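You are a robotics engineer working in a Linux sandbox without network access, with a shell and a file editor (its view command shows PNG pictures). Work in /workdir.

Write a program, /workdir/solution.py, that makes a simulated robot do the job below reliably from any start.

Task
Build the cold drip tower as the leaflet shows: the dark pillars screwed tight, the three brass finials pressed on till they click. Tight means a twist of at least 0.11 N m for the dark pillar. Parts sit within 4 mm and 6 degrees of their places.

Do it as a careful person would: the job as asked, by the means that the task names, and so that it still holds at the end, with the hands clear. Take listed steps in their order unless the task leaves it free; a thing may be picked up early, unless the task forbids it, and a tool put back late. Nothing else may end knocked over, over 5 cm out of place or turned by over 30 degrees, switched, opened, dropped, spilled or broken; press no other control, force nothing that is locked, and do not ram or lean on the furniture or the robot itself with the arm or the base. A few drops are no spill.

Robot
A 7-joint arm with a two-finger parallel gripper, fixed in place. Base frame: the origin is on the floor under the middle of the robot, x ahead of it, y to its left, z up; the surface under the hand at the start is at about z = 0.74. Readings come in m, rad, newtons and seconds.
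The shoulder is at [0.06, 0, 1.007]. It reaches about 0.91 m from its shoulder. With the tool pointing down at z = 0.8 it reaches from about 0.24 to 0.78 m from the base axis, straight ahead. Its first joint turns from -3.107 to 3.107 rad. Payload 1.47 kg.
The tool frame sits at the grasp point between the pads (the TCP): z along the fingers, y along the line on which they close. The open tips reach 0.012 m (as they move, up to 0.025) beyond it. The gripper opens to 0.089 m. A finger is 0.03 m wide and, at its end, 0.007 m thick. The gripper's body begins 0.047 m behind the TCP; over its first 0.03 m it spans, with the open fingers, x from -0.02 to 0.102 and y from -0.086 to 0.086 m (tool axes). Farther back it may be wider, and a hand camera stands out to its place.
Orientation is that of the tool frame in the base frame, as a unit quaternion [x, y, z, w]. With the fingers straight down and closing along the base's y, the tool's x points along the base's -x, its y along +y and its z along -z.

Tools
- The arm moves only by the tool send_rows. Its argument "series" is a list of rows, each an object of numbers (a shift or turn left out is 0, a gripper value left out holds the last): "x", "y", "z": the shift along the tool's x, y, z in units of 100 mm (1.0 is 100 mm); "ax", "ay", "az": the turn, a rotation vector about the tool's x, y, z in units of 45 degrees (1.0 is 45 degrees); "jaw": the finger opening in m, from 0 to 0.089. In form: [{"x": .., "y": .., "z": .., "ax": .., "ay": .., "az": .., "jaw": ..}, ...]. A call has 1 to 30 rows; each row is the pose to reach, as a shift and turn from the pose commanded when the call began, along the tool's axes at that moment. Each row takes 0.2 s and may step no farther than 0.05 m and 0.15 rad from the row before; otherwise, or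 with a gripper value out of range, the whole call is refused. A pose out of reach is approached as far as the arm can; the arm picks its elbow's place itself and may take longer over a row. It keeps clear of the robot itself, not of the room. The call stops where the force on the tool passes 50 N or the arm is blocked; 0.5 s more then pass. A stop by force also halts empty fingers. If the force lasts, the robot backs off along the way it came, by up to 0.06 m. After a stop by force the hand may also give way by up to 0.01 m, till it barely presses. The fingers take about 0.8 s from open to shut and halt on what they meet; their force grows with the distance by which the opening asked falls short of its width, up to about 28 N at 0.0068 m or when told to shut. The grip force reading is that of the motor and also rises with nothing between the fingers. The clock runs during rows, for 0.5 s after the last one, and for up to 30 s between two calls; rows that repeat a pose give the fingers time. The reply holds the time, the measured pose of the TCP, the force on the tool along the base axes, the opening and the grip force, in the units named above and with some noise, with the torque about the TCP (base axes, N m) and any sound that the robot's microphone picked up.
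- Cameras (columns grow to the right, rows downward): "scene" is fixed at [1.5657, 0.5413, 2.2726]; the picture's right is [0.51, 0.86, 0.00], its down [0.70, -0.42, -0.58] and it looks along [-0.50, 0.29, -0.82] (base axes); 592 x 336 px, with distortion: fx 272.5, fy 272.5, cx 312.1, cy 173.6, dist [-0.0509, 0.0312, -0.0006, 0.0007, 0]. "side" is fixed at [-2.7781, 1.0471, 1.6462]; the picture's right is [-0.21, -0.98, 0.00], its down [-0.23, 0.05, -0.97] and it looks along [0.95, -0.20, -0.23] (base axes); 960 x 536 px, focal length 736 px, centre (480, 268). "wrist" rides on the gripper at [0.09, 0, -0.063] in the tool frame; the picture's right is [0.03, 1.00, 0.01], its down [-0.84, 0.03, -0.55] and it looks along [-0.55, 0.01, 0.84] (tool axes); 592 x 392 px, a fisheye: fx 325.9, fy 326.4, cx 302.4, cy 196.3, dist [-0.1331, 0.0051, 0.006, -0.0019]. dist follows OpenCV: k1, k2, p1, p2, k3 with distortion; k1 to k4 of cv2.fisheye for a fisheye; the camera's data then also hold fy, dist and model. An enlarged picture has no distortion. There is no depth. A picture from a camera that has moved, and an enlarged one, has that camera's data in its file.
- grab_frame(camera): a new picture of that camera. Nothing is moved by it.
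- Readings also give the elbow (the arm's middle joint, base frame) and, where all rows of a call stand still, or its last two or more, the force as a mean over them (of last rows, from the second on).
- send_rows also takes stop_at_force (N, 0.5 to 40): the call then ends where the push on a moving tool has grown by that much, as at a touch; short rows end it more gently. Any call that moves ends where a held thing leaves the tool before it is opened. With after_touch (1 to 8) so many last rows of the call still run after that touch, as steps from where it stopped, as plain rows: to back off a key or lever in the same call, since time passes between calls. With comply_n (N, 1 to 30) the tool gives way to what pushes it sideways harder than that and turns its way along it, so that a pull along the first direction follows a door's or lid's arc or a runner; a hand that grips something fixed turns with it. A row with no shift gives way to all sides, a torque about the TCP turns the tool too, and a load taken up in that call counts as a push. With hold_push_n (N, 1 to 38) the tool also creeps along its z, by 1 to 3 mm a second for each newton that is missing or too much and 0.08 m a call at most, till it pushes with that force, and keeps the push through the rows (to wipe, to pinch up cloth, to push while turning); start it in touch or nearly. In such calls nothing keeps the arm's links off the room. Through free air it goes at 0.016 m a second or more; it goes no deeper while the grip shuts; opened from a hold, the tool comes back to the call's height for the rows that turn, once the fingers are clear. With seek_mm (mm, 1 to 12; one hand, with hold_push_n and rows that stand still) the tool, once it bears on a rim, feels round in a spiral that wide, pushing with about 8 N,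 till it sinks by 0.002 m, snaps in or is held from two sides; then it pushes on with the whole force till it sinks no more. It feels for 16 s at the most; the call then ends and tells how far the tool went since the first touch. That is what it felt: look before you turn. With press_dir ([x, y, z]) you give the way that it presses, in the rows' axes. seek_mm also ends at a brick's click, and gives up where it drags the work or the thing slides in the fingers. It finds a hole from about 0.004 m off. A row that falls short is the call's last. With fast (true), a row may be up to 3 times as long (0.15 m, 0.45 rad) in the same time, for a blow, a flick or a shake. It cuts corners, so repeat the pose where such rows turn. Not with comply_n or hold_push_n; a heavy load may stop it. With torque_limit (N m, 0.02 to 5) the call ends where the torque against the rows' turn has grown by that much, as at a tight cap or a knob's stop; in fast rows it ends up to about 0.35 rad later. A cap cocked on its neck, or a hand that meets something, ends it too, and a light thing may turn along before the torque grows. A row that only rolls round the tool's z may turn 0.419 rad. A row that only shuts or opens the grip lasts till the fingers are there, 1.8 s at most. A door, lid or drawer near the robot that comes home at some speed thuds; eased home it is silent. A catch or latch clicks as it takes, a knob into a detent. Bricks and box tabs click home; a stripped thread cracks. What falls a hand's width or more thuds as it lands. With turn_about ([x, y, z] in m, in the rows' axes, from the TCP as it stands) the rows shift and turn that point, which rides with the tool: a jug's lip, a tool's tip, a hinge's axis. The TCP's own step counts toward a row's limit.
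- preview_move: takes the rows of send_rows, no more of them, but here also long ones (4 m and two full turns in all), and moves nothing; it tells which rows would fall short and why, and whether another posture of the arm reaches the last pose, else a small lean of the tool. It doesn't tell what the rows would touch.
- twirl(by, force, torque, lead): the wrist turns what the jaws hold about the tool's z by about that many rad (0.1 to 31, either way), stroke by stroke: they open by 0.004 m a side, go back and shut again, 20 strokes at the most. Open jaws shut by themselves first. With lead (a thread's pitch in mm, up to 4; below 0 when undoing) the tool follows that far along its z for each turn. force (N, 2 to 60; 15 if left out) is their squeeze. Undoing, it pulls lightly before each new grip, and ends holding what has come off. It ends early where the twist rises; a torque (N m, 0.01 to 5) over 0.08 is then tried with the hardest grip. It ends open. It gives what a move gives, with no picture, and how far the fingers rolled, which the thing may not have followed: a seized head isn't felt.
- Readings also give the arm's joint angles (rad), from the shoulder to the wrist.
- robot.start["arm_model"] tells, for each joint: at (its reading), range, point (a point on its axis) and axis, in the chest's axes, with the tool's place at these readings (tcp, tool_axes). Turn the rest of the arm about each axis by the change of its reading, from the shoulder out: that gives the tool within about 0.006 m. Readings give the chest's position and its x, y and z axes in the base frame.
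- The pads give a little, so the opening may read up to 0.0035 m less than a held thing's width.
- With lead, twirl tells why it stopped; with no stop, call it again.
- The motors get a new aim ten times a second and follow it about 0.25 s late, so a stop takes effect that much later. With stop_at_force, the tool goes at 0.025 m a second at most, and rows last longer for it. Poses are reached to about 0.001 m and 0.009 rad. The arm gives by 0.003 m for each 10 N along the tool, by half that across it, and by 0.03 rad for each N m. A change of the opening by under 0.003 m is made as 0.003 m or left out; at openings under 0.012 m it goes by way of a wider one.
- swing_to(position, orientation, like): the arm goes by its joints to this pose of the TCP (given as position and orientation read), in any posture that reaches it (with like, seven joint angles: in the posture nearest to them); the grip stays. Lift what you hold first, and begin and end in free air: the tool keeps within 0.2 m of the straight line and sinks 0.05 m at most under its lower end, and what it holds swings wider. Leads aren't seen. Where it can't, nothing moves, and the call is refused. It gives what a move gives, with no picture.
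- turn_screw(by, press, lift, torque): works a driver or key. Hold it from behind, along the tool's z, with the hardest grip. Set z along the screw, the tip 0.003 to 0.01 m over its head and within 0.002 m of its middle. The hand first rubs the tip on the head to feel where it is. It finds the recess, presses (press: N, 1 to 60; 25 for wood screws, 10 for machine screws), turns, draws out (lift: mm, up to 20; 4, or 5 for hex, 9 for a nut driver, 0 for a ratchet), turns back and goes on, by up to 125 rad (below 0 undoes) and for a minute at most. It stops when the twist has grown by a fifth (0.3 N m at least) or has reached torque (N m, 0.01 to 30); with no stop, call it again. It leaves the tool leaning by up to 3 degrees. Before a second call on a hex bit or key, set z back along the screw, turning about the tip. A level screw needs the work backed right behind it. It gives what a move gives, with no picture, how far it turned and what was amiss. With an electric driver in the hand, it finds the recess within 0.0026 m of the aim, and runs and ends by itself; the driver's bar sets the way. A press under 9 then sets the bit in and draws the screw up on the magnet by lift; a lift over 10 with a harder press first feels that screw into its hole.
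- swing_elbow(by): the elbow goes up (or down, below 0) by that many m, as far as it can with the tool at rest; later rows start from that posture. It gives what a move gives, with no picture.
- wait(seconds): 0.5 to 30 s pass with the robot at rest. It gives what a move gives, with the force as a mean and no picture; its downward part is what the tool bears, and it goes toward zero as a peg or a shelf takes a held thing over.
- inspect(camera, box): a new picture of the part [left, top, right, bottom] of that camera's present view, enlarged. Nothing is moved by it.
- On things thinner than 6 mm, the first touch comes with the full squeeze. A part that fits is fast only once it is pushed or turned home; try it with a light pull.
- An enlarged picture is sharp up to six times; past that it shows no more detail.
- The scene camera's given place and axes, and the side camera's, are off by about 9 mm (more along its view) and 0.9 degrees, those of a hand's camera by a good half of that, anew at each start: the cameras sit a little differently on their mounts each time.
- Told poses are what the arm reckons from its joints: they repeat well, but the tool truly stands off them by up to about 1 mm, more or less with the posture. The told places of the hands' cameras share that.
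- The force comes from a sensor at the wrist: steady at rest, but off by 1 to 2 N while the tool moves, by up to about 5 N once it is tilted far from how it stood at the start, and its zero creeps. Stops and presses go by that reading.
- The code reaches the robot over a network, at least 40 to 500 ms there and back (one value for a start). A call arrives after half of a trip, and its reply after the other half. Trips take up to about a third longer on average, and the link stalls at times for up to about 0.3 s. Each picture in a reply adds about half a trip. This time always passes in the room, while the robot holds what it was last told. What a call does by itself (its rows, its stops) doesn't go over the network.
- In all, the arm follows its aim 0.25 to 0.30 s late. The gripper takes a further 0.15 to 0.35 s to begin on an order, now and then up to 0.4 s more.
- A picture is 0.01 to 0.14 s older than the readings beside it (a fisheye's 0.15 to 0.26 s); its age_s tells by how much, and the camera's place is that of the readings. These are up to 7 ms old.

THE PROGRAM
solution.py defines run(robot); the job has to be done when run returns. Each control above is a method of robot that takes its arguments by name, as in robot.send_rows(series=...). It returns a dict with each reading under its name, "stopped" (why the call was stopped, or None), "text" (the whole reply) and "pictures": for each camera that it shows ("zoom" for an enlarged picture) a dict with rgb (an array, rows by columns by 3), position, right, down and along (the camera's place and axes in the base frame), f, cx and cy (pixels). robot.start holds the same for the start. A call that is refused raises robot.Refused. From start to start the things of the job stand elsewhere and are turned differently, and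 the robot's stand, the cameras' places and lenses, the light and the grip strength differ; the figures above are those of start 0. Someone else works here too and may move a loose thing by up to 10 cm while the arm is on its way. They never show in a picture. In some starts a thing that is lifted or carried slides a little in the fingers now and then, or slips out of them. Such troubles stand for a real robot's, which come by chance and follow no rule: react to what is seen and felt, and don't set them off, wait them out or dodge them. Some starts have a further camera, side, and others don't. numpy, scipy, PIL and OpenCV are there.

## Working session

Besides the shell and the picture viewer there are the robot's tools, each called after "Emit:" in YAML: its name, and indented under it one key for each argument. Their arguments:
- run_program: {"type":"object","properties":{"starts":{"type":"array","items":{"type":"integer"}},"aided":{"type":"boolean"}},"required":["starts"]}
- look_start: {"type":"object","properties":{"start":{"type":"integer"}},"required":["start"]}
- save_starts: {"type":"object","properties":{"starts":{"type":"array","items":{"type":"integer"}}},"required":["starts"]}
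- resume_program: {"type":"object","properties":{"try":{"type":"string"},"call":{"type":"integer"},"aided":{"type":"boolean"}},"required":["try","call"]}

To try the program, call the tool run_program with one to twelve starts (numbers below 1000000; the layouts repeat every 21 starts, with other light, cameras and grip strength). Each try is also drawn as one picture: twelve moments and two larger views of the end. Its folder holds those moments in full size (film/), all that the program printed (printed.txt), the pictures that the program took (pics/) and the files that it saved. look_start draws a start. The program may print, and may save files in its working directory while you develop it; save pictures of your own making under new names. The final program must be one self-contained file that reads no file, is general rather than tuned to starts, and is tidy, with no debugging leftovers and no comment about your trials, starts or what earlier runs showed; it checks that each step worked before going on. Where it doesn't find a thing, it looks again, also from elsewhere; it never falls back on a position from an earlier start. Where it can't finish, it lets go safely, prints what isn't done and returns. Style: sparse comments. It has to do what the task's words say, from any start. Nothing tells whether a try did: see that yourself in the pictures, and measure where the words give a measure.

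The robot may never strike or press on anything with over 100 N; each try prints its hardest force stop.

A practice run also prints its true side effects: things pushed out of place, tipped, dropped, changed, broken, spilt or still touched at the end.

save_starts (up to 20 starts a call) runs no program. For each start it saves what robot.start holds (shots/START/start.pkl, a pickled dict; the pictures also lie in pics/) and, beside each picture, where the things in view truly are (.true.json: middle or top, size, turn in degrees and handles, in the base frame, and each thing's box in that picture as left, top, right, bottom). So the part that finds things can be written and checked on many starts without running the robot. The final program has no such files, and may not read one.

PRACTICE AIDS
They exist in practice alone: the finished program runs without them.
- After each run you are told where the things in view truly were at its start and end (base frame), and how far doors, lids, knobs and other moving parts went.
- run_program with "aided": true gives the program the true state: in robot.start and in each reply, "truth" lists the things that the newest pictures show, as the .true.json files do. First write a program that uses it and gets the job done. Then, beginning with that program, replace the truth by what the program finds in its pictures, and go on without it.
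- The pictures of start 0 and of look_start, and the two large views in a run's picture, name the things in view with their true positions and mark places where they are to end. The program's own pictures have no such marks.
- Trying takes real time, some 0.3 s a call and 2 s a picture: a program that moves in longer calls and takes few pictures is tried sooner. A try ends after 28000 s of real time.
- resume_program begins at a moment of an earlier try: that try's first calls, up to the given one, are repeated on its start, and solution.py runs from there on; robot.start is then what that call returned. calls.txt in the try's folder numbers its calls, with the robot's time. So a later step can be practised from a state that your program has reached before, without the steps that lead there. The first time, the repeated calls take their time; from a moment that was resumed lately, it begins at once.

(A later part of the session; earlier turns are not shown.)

```bash
cd /workdir && cat src/60_build.py | head -260
```

```text
# ---------------------------------------------------------------- building

SPINS = np.arange(36) * np.pi / 18
LEANS = (0, 0.15, -0.15, 0.3, -0.3, 0.45, -0.45, 0.6, 0.8, 1.0, 1.25)
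TIGHT = 0.15                   # the twist, in N m, to which a pillar is screwed
DRIFT = 0.5 * MM               # how far the hand strays outwards as it sinks


@dataclass(eq=False)
class Seat:
    """Where a part belongs: in line with these parts of the tower, with its foot at this height of the first."""
    kind: Kind
    on: list
    height: float
    hole: int = None

    def target(self):
        first = self.on[0]
        if self.hole is not None:
            return Part(self.kind, first.size, first.pillar_places(self.height)[self.hole])
        studs = np.array([part.top for part in self.on])
        middle = studs.mean(0)
        spin = np.angle(np.exp(3j * bearing(studs - middle)).sum()) / 3
        return Part(self.kind, first.size, at_height(middle, first.at(self.height)[2]), turn(spin * UP))

    def holds(self, part):
        off = part.middle - self.target().middle
        return norm(off[:2]) < 3.5 * MM and abs(off[2]) < (3 + self.kind.proud) * MM and part.tilt < 0.08


def pose_for(part, held, spin=0.0):
    """The pose of the tool that has the held part where this one is."""
    axes = part.axes @ turn(spin * UP) @ held.axes.T
    return part.foot - axes @ held.foot, axes


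def level_spins(part, held):
    """The spins about the part's axis at which the fingers close on a level line."""
    if not part.lying or abs(held.axis[1]) > 0.9:
        return SPINS
    return bearing(np.cross(part.axis, UP) @ part.axes) - bearing(held.axes[1]) + np.array([0, np.pi])


def grips(part):
    """Ways to hold the part as it lies, the best first: their costs, the part in the tool frame, and its width."""
    shelf, found = part.kind is SHELF, []
    tilts = (part.tilt, -part.tilt) if part.lying and not shelf else (np.pi * round(part.tilt / np.pi),)
    points = np.array([(x, 0, -depth) for x in np.arange(-12.5, 13, 2.5) * (not shelf) for depth in range(4, 15)]) * MM
    corners = np.array([-EX, EX]) * 15 * MM - points[:, None]
    for (rank, (width, height, floor)), lean, tilt in itertools.product(enumerate(part.kind.holds), LEANS, tilts):
        width, pitch = width * part.size, wrap(lean + tilt)
        axes = tool_axes(0.0, pitch).T
        past_floor = (floor - height) * part.size - (corners @ axes[:, 2]).min(1)
        past_bottom = part.bottom + 1.5 * MM - part.at(height)[2] - (corners @ tool_axes(0.0, lean)[2]).min(1)
        excess = np.maximum(np.maximum(past_floor, past_bottom), 0)
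        flaws = (0.03 * points[:, 2] + 0.04 * np.abs(points[:, 0]) + 0.3 * excess) / MM
        cost = 0.8 * rank + 3 * abs(lean) + 0.3 * (lean < 0) + 2 * max(-pitch - 0.45, 0) + 0.3 * flaws.min()
        for side in (-1, 1) if shelf else (0,):
            point = points[flaws.argmin()] + [0, side * (part.radius - width / 2), fingertip(width)]
            found.append((cost, part.placed(point - height * part.size * axes[:, 2], axes), width))
    if part.kind is FINIAL and part.lying:
        length = FINIAL.height * part.size
        found.append((4, part.pointed((fingertip(length) - part.radius + 3 * MM) * UP, EY), length))
    return sorted(found, key=lambda grip: grip[0])


class Builder:
    def __init__(self, robot):
        self.robot, self.room = robot, Room()
        self.hand = Hand(robot, self.room)
        self.eye = Eye(self.hand)
        self.origin = None         # the held part as it lay
        self.missing = None        # a part that is no longer where it was
        self.goal = self.hand.aim  # the pose that the hand last made for
        self.failed = []           # the goals at which the present step went wrong
        self.rolled = 0.0          # how far the present pillar is screwed in

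    def best_pose(self, part, held, width, spins, rise, origin=None):
        """The cost and pose of the tool that suit best to hold the part in its place, or None."""
        hand, others, options = self.hand, self.room.cylinders(without=origin or part), []
        opened = hand_balls(width + 0.011 * (width > 0))
        balls, poses = np.vstack([opened, hand_balls(width)]), [pose_for(part, held, spin) for spin in spins]
        leans = np.array([angle_between(pose[1][:, 2], -UP) for pose in poses])
        for pose, lean in zip(poses, leans - leans.min()):
            if clearance(carried(balls, pose), others) > -MM:
                room = np.array([clearance(carried(balls, shifted(pose, lift * UP)), others[1:]) for lift in (0, 0.015)])
                doubt = sum(np.exp(-norm(place - pose[0]) / 0.02) * (axes[:, 1] @ pose[1][:, 1]) ** 8 for place, axes in self.failed)
                options.append((0.15 * hand.arm.attitude(pose)[0] ** 2 + np.exp(-room / (6 * MM)).sum() + 3 * lean + doubt, pose))
        for cost, pose in sorted(options, key=lambda option: option[0]):
            passing = np.vstack([carried(opened, shifted(pose, lift * UP)) for lift in np.arange(0, 0.15, 0.01)])
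            hindered = clearance(passing, others) < -MM or part.kind is not SHELF and clearance(passing, part.cylinders()) < -2 * MM
            joints = None if hindered else hand.posture(pose, others)
            approaches = hand.approaches(shifted(pose, rise * UP), joints, np.vstack([balls, held.balls()]), others)
            if joints is not None and next(approaches, None) is not None:
                return cost + abs(joints[2]), pose
        return None

    def seat_pose(self, target, held, width, origin=None):
        spins = THIRDS if target.kind is SHELF else level_spins(target, held)
        return self.best_pose(target, held, width, spins, target.entry + 0.025, origin)

    def plan_grip(self, part, target=None):
        """The best pose of the tool and width to take the part such that it can be brought to the target, or None."""
        least, best = np.inf, None
        for cost, held, width in grips(part):
            spins = SPINS if part.kind is SHELF else level_spins(part, held)
            taking = cost < least and self.best_pose(part, held, width, spins, 0.05)
            putting = taking and (self.seat_pose(target, part.seen_from(taking[1]), width, part) if target else taking)
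            if putting and cost + taking[0] + putting[0] < least:
                least, best = cost + taking[0] + putting[0], (taking[1], width)
        return best

    def hover(self, pose, least, opening=None):
        """Goes to the lowest free pose at least so far above this one, or else as high as the arm reaches."""
        self.goal, seed = pose, self.hand.posture(pose, self.room.cylinders())
        for rise in np.r_[least + np.arange(0, 0.3, 0.01), np.arange(least, 0, -0.01)]:
            if self.hand.fits(shifted(pose, rise * UP), opening, seed):
                return self.hand.travel(shifted(pose, rise * UP), opening, seed)
        raise Trouble("there is no room for the hand")

    def look_down_on(self, part, pose):
        self.hover(pose, part.top[2] - pose[0][2] + (0.13 if part.kind is SHELF else 0.07), OPEN)

    def locate(self, part, target):
        """Goes over a loose part for this target and sees just where it lies."""
        doubted = self.failed and norm(self.failed[-1][0] - part.middle) < 0.06
        for _ in range(4):
            plan = not doubted and (self.plan_grip(part, target) or self.plan_grip(part))
            if plan:
                self.look_down_on(part, plan[0])
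            confirmed = plan and self.eye.confirm(part)
            seen = confirmed or self.eye.examine(part)
            if not seen:
                self.disown(part)
                raise Trouble(f"there is no {part.kind.name} where one seemed to be")
            moved = norm(seen.foot - part.foot)
            part.update(seen)
            if moved < 6 * MM or not confirmed:
                break

    def disown(self, part):
        self.room.loose.remove(part)
        self.eye.rejected.append(part)
        self.missing = part

    def grasp(self, part, pose, width):
        """Closes the fingers on the part; gives the way back out."""
        hand, balls = self.hand, part.balls()
        above = part.axis if part.tilt < 0.3 or part.kind is SHELF else UP
        rise = ((balls[:, :3] - pose[0]) @ above + balls[:, 3]).max() + fingertip(width) + 7 * MM
        roomy = clearance(carried(hand_balls(width + 0.016), pose), self.room.cylinders(without=part)[1:]) > 2 * MM
        self.hover(pose, np.clip(hand.aim[0][2] - pose[0][2], rise, rise + 0.12), width + (0.016 if roomy else 0.009))
        hand.settle(shifted(pose, rise * above))
        if hand.feel(-rise * above) and (hand.pose[0] - pose[0]) @ above > 2.5 * MM:
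            raise Trouble(f"a finger met something on the way to the {part.kind.name}")
        hand.grip(0)
        if not -5 * MM < hand.opening - width < 2 * MM:
            hand.grip(max(width, hand.opening) + 0.016)
            raise Trouble(f"the fingers did not close on the {part.kind.name}")
        hand.clamp = hand.opening
        return above

    def pick(self, part, target, aside=False):
        """Lifts the part; where that grip will not bring it to the target, it is laid down elsewhere."""
        hand, direct = self.hand, not aside and self.plan_grip(part, target)
        plan = direct or self.plan_grip(part)
        if not plan:
            self.draw_out(part)
            raise Trouble(f"the {part.kind.name} cannot be gripped where it is")
        above = self.grasp(part, *plan)
        hand.held, self.origin = part.seen_from(plan[0]), part
        self.room.loose.remove(part)
        if hand.feel(0.03 * above, 8, 5 * MM):
            hand.line(plan[0])
            self.room.loose.append(part)
            self.release()
            self.disown(part)
            raise Trouble(f"what looked like the {part.kind.name} does not come up")
        if not direct:
            self.lay_down(self.better_place(target) or part)
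            raise Trouble(f"the {part.kind.name} had to be laid anew")

    def free_spots(self, part):
        """Spots amid the kit with room for the part and for the hand, the best first."""
        room = self.room
        taken = np.vstack([room.cylinders(without=part)[1:]] + [home.cylinders() for home in room.homes if home.kind.rest])
        spots = np.array([at_height((a.middle + b.middle) / 2, room.table) for a, b in itertools.combinations(room.homes, 2)])
        free = gaps(np.c_[spots + 0.02 * UP, np.full(len(spots), max(part.radius, norm(part.top - part.middle)))], taken)
        forearms = spots + np.linspace(0, 0.5, 6)[:, None, None] * (self.hand.arm.shoulder - spots)
        merits = 8 * np.minimum(free, 0.05) + 3 * norm((forearms - room.plate.foot)[..., :2]).min(0, initial=0.25)
        merits -= norm(spots - part.middle) + 2 * np.abs(self.hand.arm.reach(spots) - 0.48)
        return [spots[index] for index in np.argsort(-merits) if free[index] > 0.01]

    def overshadowed(self, part):
        """Whether the finished tower would keep the arm from the part, or nearly so."""
        room, base = self.room, self.room.tower[0]
        loose, room.loose = room.loose, [Part(TOWER, base.size, base.foot)]
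        pose, _ = self.plan_grip(part) or (None, None)
        easy = pose and angle_between(pose[1][:, 2], -UP) + abs(self.hand.posture(pose, room.cylinders())[2]) < 0.7
        room.loose = loose
        return not easy

    def plan_stroke(self, part):
        """The pose and the shift with which the shut fingers draw the part into the open, from behind it or on it."""
        hand, others, body, fingers = self.hand, self.room.cylinders(without=part), part.balls(), hand_balls(0)
        lengths, ways = (0, 0.01, 0.03, 0.05), []
        for way in (unit(at_height(spot - part.middle, 0)) for spot in self.free_spots(part)):
            now, *later = (clearance(body + np.r_[length * way, 0], others[1:]) for length in lengths)
            if min(later) > min(now, 0) - 3 * MM and all(way @ other < 0.95 for other in ways):
                ways.append(way)
        for share, lean, way in itertools.product((1, 0.6, 0.3, 0), (0, 0.3, -0.3, 0.6, 0.9), ways[:5]):
            point = part.middle - share * (((part.middle - body[:, :3]) @ way + body[:, 3]).max() + 0.018) * way
            under = body[norm((body[:, :3] - point)[:, :2]) < body[:, 3] + 8 * MM]
            point[2] = (under[:, 2] + under[:, 3]).max(initial=max(part.bottom, self.room.table)) + 0.015 * abs(lean) + 2 * MM
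            tools = sorted((tool_axes(spin, lean) for spin in SPINS[::2]), key=lambda axes: -abs(axes[:, 1] @ way))
            for pose in ((point - fingertip(0) * axes[:, 2], axes) for axes in tools):
                stroke = [shifted(pose, length * way) for length in lengths]
                clear = all(clearance(carried(fingers, step), others) > 0 for step in stroke)
                joints = hand.posture(pose, others) if clear else None
                if (joints is not None and hand.posture(stroke[-1], others, joints) is not None
                        and next(hand.approaches(pose, joints, fingers, others), None) is not None):
                    return pose, lengths[-1] * way
        return None

    def draw_out(self, part):
        if stroke := self.plan_stroke(part):
            hand, (pose, shift) = self.hand, stroke
            self.hover(pose, 0.02, 0)
            hand.feel(pose[0] - hand.aim[0] - 5 * MM * UP, 2, 2 * MM)
            hand.feel(shift, 8)
            part.foot = part.foot + 0.6 * at_height(hand.pose[0] - pose[0], 0)
            hand.line(shifted(hand.aim, 0.02 * UP), 0.01)

    def better_place(self, target):
        """The held part as it can be laid on a free spot for another grip that brings it to the target, or None."""
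        hand, part = self.hand, self.origin
        axes = [UP] * (part.kind not in (DARK, PALE, CUP))
        axes += list(np.sin(part.kind.on_side) * spokes(8) + np.cos(part.kind.on_side) * UP) * (part.kind is not SHELF)
        for axis, spot in itertools.product(axes, self.free_spots(part)[:4]):
            laid = part.resting(spot, axis)
            if self.seat_pose(laid, hand.held, hand.clamp) and not self.overshadowed(laid) and self.plan_grip(laid, target):
                return laid
        return None

    def lay_down(self, part):
        self.bring(part)
        self.lower(part)
        self.room.loose.insert(0, part.placed(part.foot, self.hand.load[0].axes))
        self.release()

    def bring(self, target):
        """Carries the held part over its place and sees how it sits in the fingers by now."""
        plan = self.seat_pose(target, self.hand.held, self.hand.clamp)
        if not plan:
            raise Trouble(f"the place of the {target.kind.name} is out of reach")
        self.hover(plan[1], target.entry + 0.04)
        self.eye.measure_held()

    def aligned(self, target):
        """The pose next to the present one that has the held part at the target."""
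```

```bash
cd /workdir && cat src/60_build.py | tail -n +261
```

```text
        now = self.hand.load[0]
        spin = bearing(turn_onto(now.axis, target.axis) @ now.axes[:, 0] @ target.axes)
        return pose_for(target, self.hand.held, spin - wrap(spin, THIRDS[1]) * (target.kind is SHELF))

    def lower(self, target):
        """Lowers the held part until it is felt to sit; where it lands on a rim, it is tried a little aside."""
        hand, entry, seated = self.hand, target.entry, target.kind.proud * target.size + 2 * MM
        drift = DRIFT * heading(hand.arm.azimuth(target.foot))
        for offset in np.vstack([np.zeros(3), 1.2 * MM * spokes(4), 2.4 * MM * spokes(7), 3.7 * MM * spokes(10)]):
            pose = self.aligned(target)
            hand.settle(shifted(pose, offset - drift + (entry + 4 * MM) * UP), hand.held.foot)
            start = hand.aim
            for force in (4, 8, 14, 20):
                touched = hand.feel((pose[0][2] - hand.pose[0][2] - (5 + 0.4 * force) * MM) * UP, force, 2 * MM)
                short = hand.pose[0][2] - pose[0][2]
                if touched and (short < seated or force > 4 and short < min(seated + 3 * MM, entry - 3 * MM)):
                    return
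                if short > entry - 2 * MM:
                    break
            self.eye.measure_held()
            if touched and abs(hand.load[0].foot[2] - target.foot[2]) < seated:
                return
            hand.line(shifted(start, 0.01 * UP), 8 * MM)
            if not touched:
                break
        raise Trouble(f"the {target.kind.name} does not go into its place")

    def release(self):
        hand = self.hand
        hand.held = None
        hand.grip(max(hand.opening, hand.clamp + 0.012))
        hand.line(shifted(hand.aim, 0.02 * UP), 0.01)

    def put(self, seat):
        """Sets the held part into its seat and adds it to the tower; the fingers stay round it."""
        hand, eye, support = self.hand, self.eye, seat.on[0]
        if not seat.holds(hand.load[0]):
            self.bring(seat.target())
            if seat.kind is not SHELF and not eye.track() and not self.failed:
                raise Trouble("the tower is not where it was")
            if support.kind in (TUBE, GLOBE) and (seen := eye.measure(support)) and norm(seen.foot - support.foot) < 3 * MM:
                support.update(seen)
        hand.sounds, self.rolled = "", 0.0
        if not seat.holds(hand.load[0]):
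            self.lower(seat.target())
        self.add(hand.load[0], seat)
        hand.held = None

    def add(self, part, seat):
        foot = at_height(part.foot, seat.target().foot[2])
        self.room.tower.append(part.placed(foot, turn_onto(part.axis, UP) @ part.axes))

    def secure(self, seat):
        """Fastens the newest part of the tower as its kind needs, lets go, and checks it."""
        part = self.room.tower[-1]
        if part.kind is DARK:
            self.screw(part)
        self.release()
        if not (self.press(part) if part.kind is FINIAL else self.seen_seated(part, seat)):
            self.room.loose.insert(0, self.room.tower.pop())
            raise Trouble(f"the {part.kind.name} is not in its place")

    def seen_seated(self, part, seat):
        eye = self.eye
        self.look_down_on(part, self.hand.aim)
        for roll in (None, 1.2, -1.2):
            if roll is None or any(eye.go(eye.viewpoint(part.top, 0.22, roll, lean)) for lean in (0, 0.3, 0.6)):
                if (seen := eye.measure(part)) and seat.holds(seen):
                    part.update(seen)
                    return True
        return False

    def screw(self, pillar):
        """Screws a dark pillar in, held from straight above; one that binds early is backed out again."""
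        hand, (_, held, width) = self.hand, grips(pillar)[0]
        if norm(pillar.seen_from(hand.pose).foot - held.foot) > 0.015 or angle_between(hand.pose[1][:, 2], -UP) > 0.025:
            self.release()
            plan = self.best_pose(pillar, held, width, SPINS, 0.05)
            if not plan:
                raise Trouble("a dark pillar cannot be reached from above")
            self.grasp(pillar.placed(pillar.at(4)), shifted(plan[1], 4 * pillar.size * UP), width)
        for _ in range(3):
            hand.note(self.robot.twirl(by=22, force=15, torque=TIGHT, lead=1.25))
            self.rolled += abs(hand.reading["fingers rolled"])
            if "torque" in str(hand.reading["stopped"]):
                if self.rolled > 8:
                    return
                hand.note(self.robot.twirl(by=-self.rolled - 1, force=25, lead=-1.25))
                self.rolled = 0.0
        self.room.loose.insert(0, self.room.tower.pop())
        raise Trouble("a dark pillar does not come tight")

    def press(self, finial):
        """Presses a finial home with the side of the shut fingers until it is heard to snap."""
        hand, axes = self.hand, tool_axes(0.0, np.pi / 2).T
        under = finial.placed(np.array([-15, 0, 12]) * MM - FINIAL.height * finial.size * axes[:, 2], axes)
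        plan = self.best_pose(finial, under, 0, SPINS, 0.02)
        if not plan:
            raise Trouble("a finial cannot be reached to press it")
        self.hover(plan[1], 0.025, 0)
        hand.grip(0)
        hand.settle(shifted(plan[1], 8 * MM * UP))
        touched = hand.feel(-16 * MM * UP, step=2 * MM)
        for force in (12, 20, 28, 38, 38):
            if touched and not hand.snapped:
                hand.follow([hand.aim] * 6, hold_push_n=force, press_dir=(-UP @ hand.aim[1]).tolist())
        hand.line(shifted(hand.aim, 0.04 * UP), 8 * MM)
        hand.aim = hand.pose
        if touched and not hand.snapped:
            raise Trouble("a finial does not click")
        return touched

    def check_studs(self, seat):
        """Measures the pillars that are to carry a shelf, looking in between two of them."""
        eye, target = self.eye, seat.target()
        roll = wrap(bearing(target.axes[:, 0]) + np.pi - self.hand.arm.azimuth(target.foot), THIRDS[1])
        if any(eye.go(eye.viewpoint(target.foot, 0.23, roll, lean)) for lean in (0, 0.2, 0.4)):
            for pillar in seat.on:
                seen = eye.measure(pillar, tilt=0.015 if pillar.kind is PALE else 0.002)
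                if seen and seen.score > 0.7:
                    pillar.update(seen)

    def still_holding(self):
        hand = self.hand
        if hand.held:
            hand.clamp = 0
            hand.grip(0)
            hand.clamp = hand.opening
            if hand.opening < 4 * MM:
                self.missing, hand.held = hand.load[0], None
        return bool(hand.held)

    def recover(self, seat):
        """After a trouble: looks at the tower and for what is missing; a held part is laid down now and then."""
        if self.still_holding():
            self.eye.measure_held()
            if seat.holds(self.hand.load[0]):
                return
            if self.origin.kind is not seat.kind or len(self.failed) % 3 == 0:
                self.lay_down(self.better_place(seat.target()) or self.origin)
        else:
            self.release()
        self.eye.check_tower()
        if self.missing:
            self.eye.seek(self.missing)
            self.missing = None

    def clear_the_way(self, urgent):
        """Moves a part aside that would come to be out of reach behind the tower."""
        for part in self.room.loose:
            if part.kind in (FINIAL, GLOBE, COVER) and self.overshadowed(part) and (urgent or self.plan_grip(part)):
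                target = Part(part.kind, part.size, self.room.tower[0].at(290))
                self.locate(part, target)
                self.pick(part, target, aside=True)

    def fetch(self, seat):
        """Takes a part for the seat into the fingers, unless it is found sitting there."""
        if seat.kind in (DARK, PALE) and seat.hole == 0 and len(self.failed) < 5:
            self.clear_the_way(urgent=seat.kind is PALE)
        if seat.kind is SHELF:
            self.check_studs(seat)
        if self.failed:
            self.room.loose = sorted(self.room.loose, key=lambda part: part.kind is seat.kind and not self.plan_grip(part))
        part = self.eye.find(seat.kind)
        self.locate(part, seat.target())
        if seat.holds(part):
            self.room.loose.remove(part)
            self.add(part, seat)
        else:
            self.pick(part, seat.target())

    def install(self, seat):
        step, self.failed, self.hand.sounds = len(self.room.tower), [], ""
        while True:
            try:
                if self.failed:
                    self.recover(seat)
                if len(self.room.tower) == step and not self.hand.held:
                    self.fetch(seat)
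                if self.hand.held:
                    self.put(seat)
                return self.secure(seat)
            except (Trouble, self.robot.Refused) as trouble:
                self.failed.append(self.goal)
                if len(self.failed) > 13:
                    del self.room.tower[step:]
                    raise Stuck(trouble) from trouble

    def seats(self):
        """The steps of the leaflet that are still to do."""
        def placed(kind):
            return [part for part in self.room.tower if part.kind is kind]

        base, lower, upper = placed(BASE), placed(SHELF)[:1], placed(SHELF)[1:]
        steps = [(DARK, base, 18, hole) for hole in range(3)]
        steps += [(CARAFE, base, 28), (SHELF, placed(DARK), 118), (TUBE, lower, -2), (BASKET, placed(TUBE) + base, 25)]
        steps += [(PALE, lower, 10, hole) for hole in range(3)] + [(SHELF, placed(PALE), 130)]
        steps += [(FINIAL, upper, 10, hole) for hole in range(3)]
        steps += [(CUP, upper, -24), (GLOBE, placed(CUP) + base, 37), (COVER, placed(GLOBE) + base, 95)]
        return [Seat(*step) for step in steps[len(self.room.tower[1:]):]]

    def build(self):
        for _ in range(3):
            with contextlib.suppress(Trouble):
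                self.eye.survey()
                break
        else:
            raise Stuck("the base is not seen well enough")
        while seats := self.seats():
            self.install(seats[0])

    def stand_clear(self):
        """Sets down whatever is still held and takes the hand away."""
        hand, regardless = self.hand, contextlib.suppress(Trouble, self.robot.Refused)
        with regardless:
            if self.still_holding():
                self.lay_down(self.origin)
        with regardless:
            if self.still_holding():
                hand.feel((self.room.table - hand.pose[0][2]) * UP)
                self.release()
        with regardless:
            azimuth = hand.arm.azimuth(hand.pose[0]) + 0.5
            self.hover((hand.arm.place(azimuth, 0.45, self.room.table), tool_axes(azimuth)), 0.45, OPEN)


def run(robot):
    builder = Builder(robot)
    try:
        builder.build()
        print("The tower is built.")
    except Stuck as reason:
        print(f"Stopped: {reason}. Not done: {', '.join(seat.kind.name for seat in builder.seats())}.")
    builder.stand_clear()
```

```bash
cd /workdir && cat src/40_hand.py
```

```text
# ---------------------------------------------------------------- moving

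MARGIN = 15 * MM
SLIDE = 25 * MM                # room under a carried part, should it slide in the fingers
CRUISE = 0.11                  # the height over the table that longer ways keep to
VIAS = [(0.6, 0.35), (0.3, 0.35), (0.48, 0.48), (0.38, 0.56)]   # reaches and heights by which a way may lead


class Room:
    """All that the hand has to keep clear of."""

    def __init__(self):
        self.table = 0.74
        self.fixtures = []
        self.racks = []            # low posts where wood was seen beside a part
        self.homes = []            # the parts as they were first seen
        self.loose = []
        self.tower = []

    @property
    def plate(self):
        """The topmost of the base and the shelves in the tower."""
        return [part for part in self.tower if part.kind.holes][-1]

    def move_tower(self, plate):
        before = self.plate.foot, self.plate.axes
        for part in self.tower:
            part.update(part.seen_from(before).carried((plate.foot, plate.axes)))

    def cylinders(self, without=None):
        parts = [part.cylinders() for part in self.loose + self.tower if part is not without]
        return np.vstack([post(np.zeros(3), self.table, 2)] + MAST + self.fixtures + self.racks + parts)


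class Hand:
    def __init__(self, robot, room):
        self.robot, self.room, self.arm = robot, room, Arm(robot.start)
        self.held = None           # the part in the fingers, in the tool frame
        self.clamp = 0.0           # the opening at which they closed on it
        self.sounds = ""
        self.note(robot.start)

    def note(self, reading):
        self.reading = reading
        self.pose = np.array(reading["position"]), Rotation.from_quat(reading["orientation"]).as_matrix()
        self.aim = self.pose
        self.opening = reading["grip_width"]
        self.joints = np.array(reading["joint angles"])
        self.sounds += " ".join(line for line in reading["text"].splitlines() if line.startswith("heard"))
        if self.held and self.opening < self.clamp - 5 * MM:
            raise Trouble(f"the {self.held.kind.name} slipped from the fingers")

    @property
    def load(self):
        return [self.held.carried(self.pose)] if self.held else []

    @property
    def snapped(self):
        return "snap" in self.sounds or "click" in self.sounds

    def rows(self, poses):
        (origin, axes), spin, rows = self.aim, np.zeros(3), []
        for place, tool in poses:
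            short = turn_of(axes.T @ tool)
            spin = min((short, short - 2 * np.pi * unit(short + 1e-12)), key=lambda option: norm(option - spin))
            step = np.r_[(place - origin) @ axes / 0.1, spin / (np.pi / 4)]
            rows.append(dict(zip(("x", "y", "z", "ax", "ay", "az"), step.tolist())))
        return rows

    def follow(self, poses, jaw=None, **options):
        """Goes through the poses, a row each; tells whether it got to the end."""
        for first in range(0, len(poses), 30):
            batch = poses[first:first + 30]
            rows = self.rows(batch)
            if jaw is not None:
                rows[0]["jaw"] = float(np.clip(jaw, 0, OPEN))
            self.note(self.robot.send_rows(series=rows, **options))
            if self.reading["stopped"] or "hold_push_n" in options:
                return False
            self.aim = batch[-1]
        return True

    def line(self, goal, step=0.03, **options):
        return self.follow(between(self.aim, goal, step) + [goal], **options)

    def feel(self, shift, force=4, step=4 * MM):
        """Shifts gently; tells whether it touched something on the way."""
        start, way = self.aim, unit(shift)
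        touched = not self.line(shifted(start, shift), step, stop_at_force=force)
        if touched:
            self.aim = shifted(start, (self.pose[0] - start[0]) @ way * way)
        return touched

    def settle(self, goal, point=np.zeros(3)):
        """Goes to the goal and trims the pose until this point of the tool frame is in place."""
        if not self.line(goal, 5 * MM, stop_at_force=5):
            raise Trouble("the hand met something in its way")
        for gain in (0.8, 0.6, 0.5):
            error = goal[0] + goal[1] @ point - self.pose[0] - self.pose[1] @ point
            skew = turn_of(goal[1] @ self.pose[1].T)
            if norm(error[:2]) < 0.5 * MM and abs(error[2]) < 1.2 * MM and norm(skew) < 0.008:
                break
            axes = turn(gain * skew * (norm(skew) > 0.005)) @ self.aim[1]
            self.line((self.aim[0] + gain * error + (self.aim[1] - axes) @ point, axes))

    def grip(self, opening):
        self.follow([self.aim] * 2, jaw=opening)

    def rest(self):
        """Lets the arm come to a standstill, since pictures are older than the readings."""
        self.follow([self.aim])

    def balls(self, opening=None):
        """The hand and what it holds, with the fingers both as they are and at this opening."""
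        balls = [hand_balls(width) for width in (self.opening, opening) if width is not None]
        return np.vstack(balls + [self.held.balls()] if self.held else balls)

    def posture(self, pose, cylinders, seed=None, elbows=(0, 0.6, -0.6, 1.1, -1.1)):
        """Joints for the pose that keep the arm clear, with the elbow turned aside where it has to be; or None."""
        for elbow in elbows if seed is None else (0,):
            joints = self.arm.solve(pose, seed, elbow)
            easy = joints is not None and self.arm.comfortable(joints)
            if easy and clearance(self.arm.balls(joints), cylinders) > MARGIN:
                return joints
            if not easy and not elbow:
                break
        return None

    def trace(self, poses):
        """The joints with which the arm would end after these rows; None if it would not stay clear."""
        joints, cylinders = self.joints, self.room.cylinders()
        for pose in poses:
            if (joints := self.posture(pose, cylinders, joints)) is None:
                break
        return joints

    def fits(self, pose, opening=None, seed=None):
        cylinders = self.room.cylinders()
        return clearance(carried(self.balls(opening), pose), cylinders) > MARGIN and self.posture(pose, cylinders, seed) is not None

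    def approaches(self, pose, joints, balls, cylinders):
        """Postures in free air from which the hand comes straight down to this pose."""
        tightest = min(clearance(carried(balls, pose), cylinders) - MM, 3 * MM)
        for rise in np.arange(0, 0.4, 0.02):
            raised = shifted(pose, rise * UP)
            gap = clearance(carried(balls, raised), cylinders)
            joints = self.posture(raised, cylinders, joints)
            if joints is None or gap < tightest:
                return
            if gap > MARGIN:
                yield joints

    def free(self, postures, balls, cylinders, caution=0.0):
        """Whether a motion through these postures is clear, the more so where it is fast."""
        return all(clearance(np.vstack([carried(balls, self.arm.pose(joints)), self.arm.balls(joints)]), cylinders)
                   > 0.9 * MARGIN + caution * min(k, len(postures) - 1 - k, 5) / 5 for k, joints in enumerate(postures))

    def route(self, goal, seed, balls, caution, slide, floor):
        """Postures of the shortest clear way of this form: straight up, by the joints above the floor, straight down."""
        arm, cylinders, vias = self.arm, self.room.cylinders(), []
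        ends = list(self.approaches(goal, seed, balls, cylinders))[::2]
        starts = [arm.solve(shifted(self.aim, rise * UP), self.joints) for rise in np.arange(0, 0.64, 0.045) ** 2]
        for pose, (reach, height) in itertools.product((self.aim, goal), VIAS):
            azimuth = arm.azimuth(pose[0])
            for axes in pose[1], tool_axes(azimuth + np.clip(arm.attitude(pose)[0], -2.5, 2.5)):
                vias.append(self.posture((arm.place(azimuth, reach, self.room.table + height), axes), cylinders, elbows=[0]))
        cylinders[0, 6] += floor
        cylinders[:, 2] += slide
        starts, ends, vias = ([joints for joints in postures if joints is not None and self.free([joints], balls, cylinders)]
                              for postures in (starts, ends, vias))
        nodes, reached = ends + vias + starts, set()
        places = [arm.pose(joints)[0] for joints in nodes]
        queue = [(norm(places[k] - self.aim[0]), [k]) for k in range(len(ends + vias), len(nodes))]
        while queue:
            cost, way = heapq.heappop(queue)
            here = way[-1]
            swing = arm.swing(nodes[way[-2]], nodes[here], 0.02) if len(way) > 1 and here not in reached else []
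            if here in reached or not self.free(swing, balls, cylinders, caution):
                continue
            if here < len(ends):
                return [nodes[k] for k in way]
            reached.add(here)
            for k in range(len(ends + vias)):
                length = norm(places[k] - places[here]) + 0.1 * np.abs(nodes[k] - nodes[here]).max() + 0.05
                heapq.heappush(queue, (cost + length + (k < len(ends)) * norm(places[k] - goal[0]), way + [k]))
        return None

    def lowest(self, place, axes, balls, cylinders):
        """The lowest pose over this place at which the hand can carry a part."""
        pose = at_height(place, self.room.table + 0.7), axes
        while (gap := clearance(carried(balls, pose), cylinders)) > MARGIN:
            pose = shifted(pose, -max(gap - MARGIN, 5 * MM) * UP)
        return shifted(pose, (SLIDE + MARGIN - gap) * UP)

    def low_way(self, goal, roll, step=0.02):
        """The cost and poses of a way that keeps the held part close over the table, where a fall does least harm."""
        arm, cylinders, balls, (origin, axes) = self.arm, self.room.cylinders(), self.balls(), self.aim
        chord = at_height(goal[0] - origin, 0)
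        count, aside = int(norm(chord) / step) + 1, step * unit(np.cross(chord, UP))
        cells = list(itertools.product(range(-3, count + 1), range(-2, 8)))
        places = origin + cells @ np.array([chord / count, aside * np.sign(aside @ (origin - arm.shoulder))])
        angles = arm.azimuth(places) - arm.azimuth(origin) + roll * np.clip(1.3 * np.array(cells)[:, 0] / count, 0, 1)
        poses = [self.lowest(place, turn(angle * UP) @ axes, balls, cylinders) for place, angle in zip(places, angles)]
        rises = np.array([9 if self.posture(pose, cylinders, elbows=[0]) is None else max(pose[0][2] - origin[2], -0.02) for pose in poses])
        lengths = cdist(places, places)
        risks = (lengths + np.abs(rises - rises[:, None])) * (np.maximum(rises, rises[:, None]) + 0.05)
        costs, onward = dijkstra(risks * (lengths < 1.5 * step), indices=cells.index((count, 0)), return_predecessors=True)
        way = [cells.index((0, 0))]
        while onward[way[-1]] >= 0:
            way.append(onward[way[-1]])
        rises = ndimage.grey_closing(ndimage.maximum_filter1d(rises[way], 3), 5)
        rises = rises[:np.flatnonzero(rises < rises[len(way) // 3:].min() + 0.03)[-1] + 1]
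        poses = [(places[k] + rise * UP, poses[k][1]) for k, rise in zip(way, rises)]
        return (costs[way[0]], poses) if self.trace(poses) is not None else (np.inf, [])

    def swing(self, end):
        """Goes by the joints, in stretches short enough to stay near the straight line."""
        stages = np.linspace(self.joints, end, int(np.abs(end - self.joints)[:6].max()) + 2)
        for before, joints in zip(stages, stages[1:]):
            position, axes = self.arm.pose(joints)
            try:
                self.note(self.robot.swing_to(position=position.tolist(), like=joints.tolist(),
                                              orientation=Rotation.from_matrix(axes).as_quat().tolist()))
            except self.robot.Refused:
                self.follow([self.arm.pose(posture) for posture in self.arm.swing(before, joints, 0.025)])
            if self.reading["stopped"]:
                return False
            self.aim = position, axes
        return True

    def travel(self, goal, opening=None, seed=None):
        """Goes to the goal through free air, gently with a part; the fingers take their opening once they are clear."""
        arm, balls, step = self.arm, self.balls(opening), 0.025 if self.held else 0.04
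        distance = norm((goal[0] - self.aim[0])[:2])
        if self.held and distance > 0.15:
            rolls = arm.attitude(goal)[0] - arm.attitude(self.aim)[0], 0
            low = min((self.low_way(goal, roll) for roll in rolls), key=lambda way: way[0])[1]
            if low and self.follow([pose for leg in zip([self.aim] + low, low + low[-1:]) for pose in between(*leg, 0.03)]):
                distance = 0
        terms = itertools.product((0.025, 0), (SLIDE, 0) if self.held else (0,), (CRUISE, 0) if distance > 0.05 else (0,))
        way = next(filter(None, (self.route(goal, seed, balls, *term) for term in terms)), None)
        if not way:
            raise Trouble("there is no clear way for the hand")
        up, down = between(self.aim, arm.pose(way[0]), step), between(arm.pose(way[-1]), goal, step)
        legs = [[arm.pose(joints) for joints in arm.swing(start, end, step)] for start, end in zip(way, way[1:])]
        rows = [pose for leg in [up, *legs, down] for pose in leg + leg[-1:]]
        if self.held and (joints := self.trace(rows)) is not None and abs(joints[2] - way[-1][2]) < 0.6:
            arrived = self.follow(rows)
        else:
            arrived = self.is_at(up[-1]) or self.follow(up)
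            if not self.held and opening is not None and abs(self.opening - opening) > 3 * MM:
                self.grip(opening)
            arrived = arrived and all(map(self.swing, way[1:])) and (self.is_at(goal) or self.follow(down))
        if not arrived or not self.is_at(goal):
            raise Trouble(f"the hand was held up: {self.reading['stopped'] or 'the arm falls short'}")

    def is_at(self, pose):
        return norm(self.pose[0] - pose[0]) < 5 * MM and norm(turn_of(pose[1].T @ self.pose[1])) < 0.03
```

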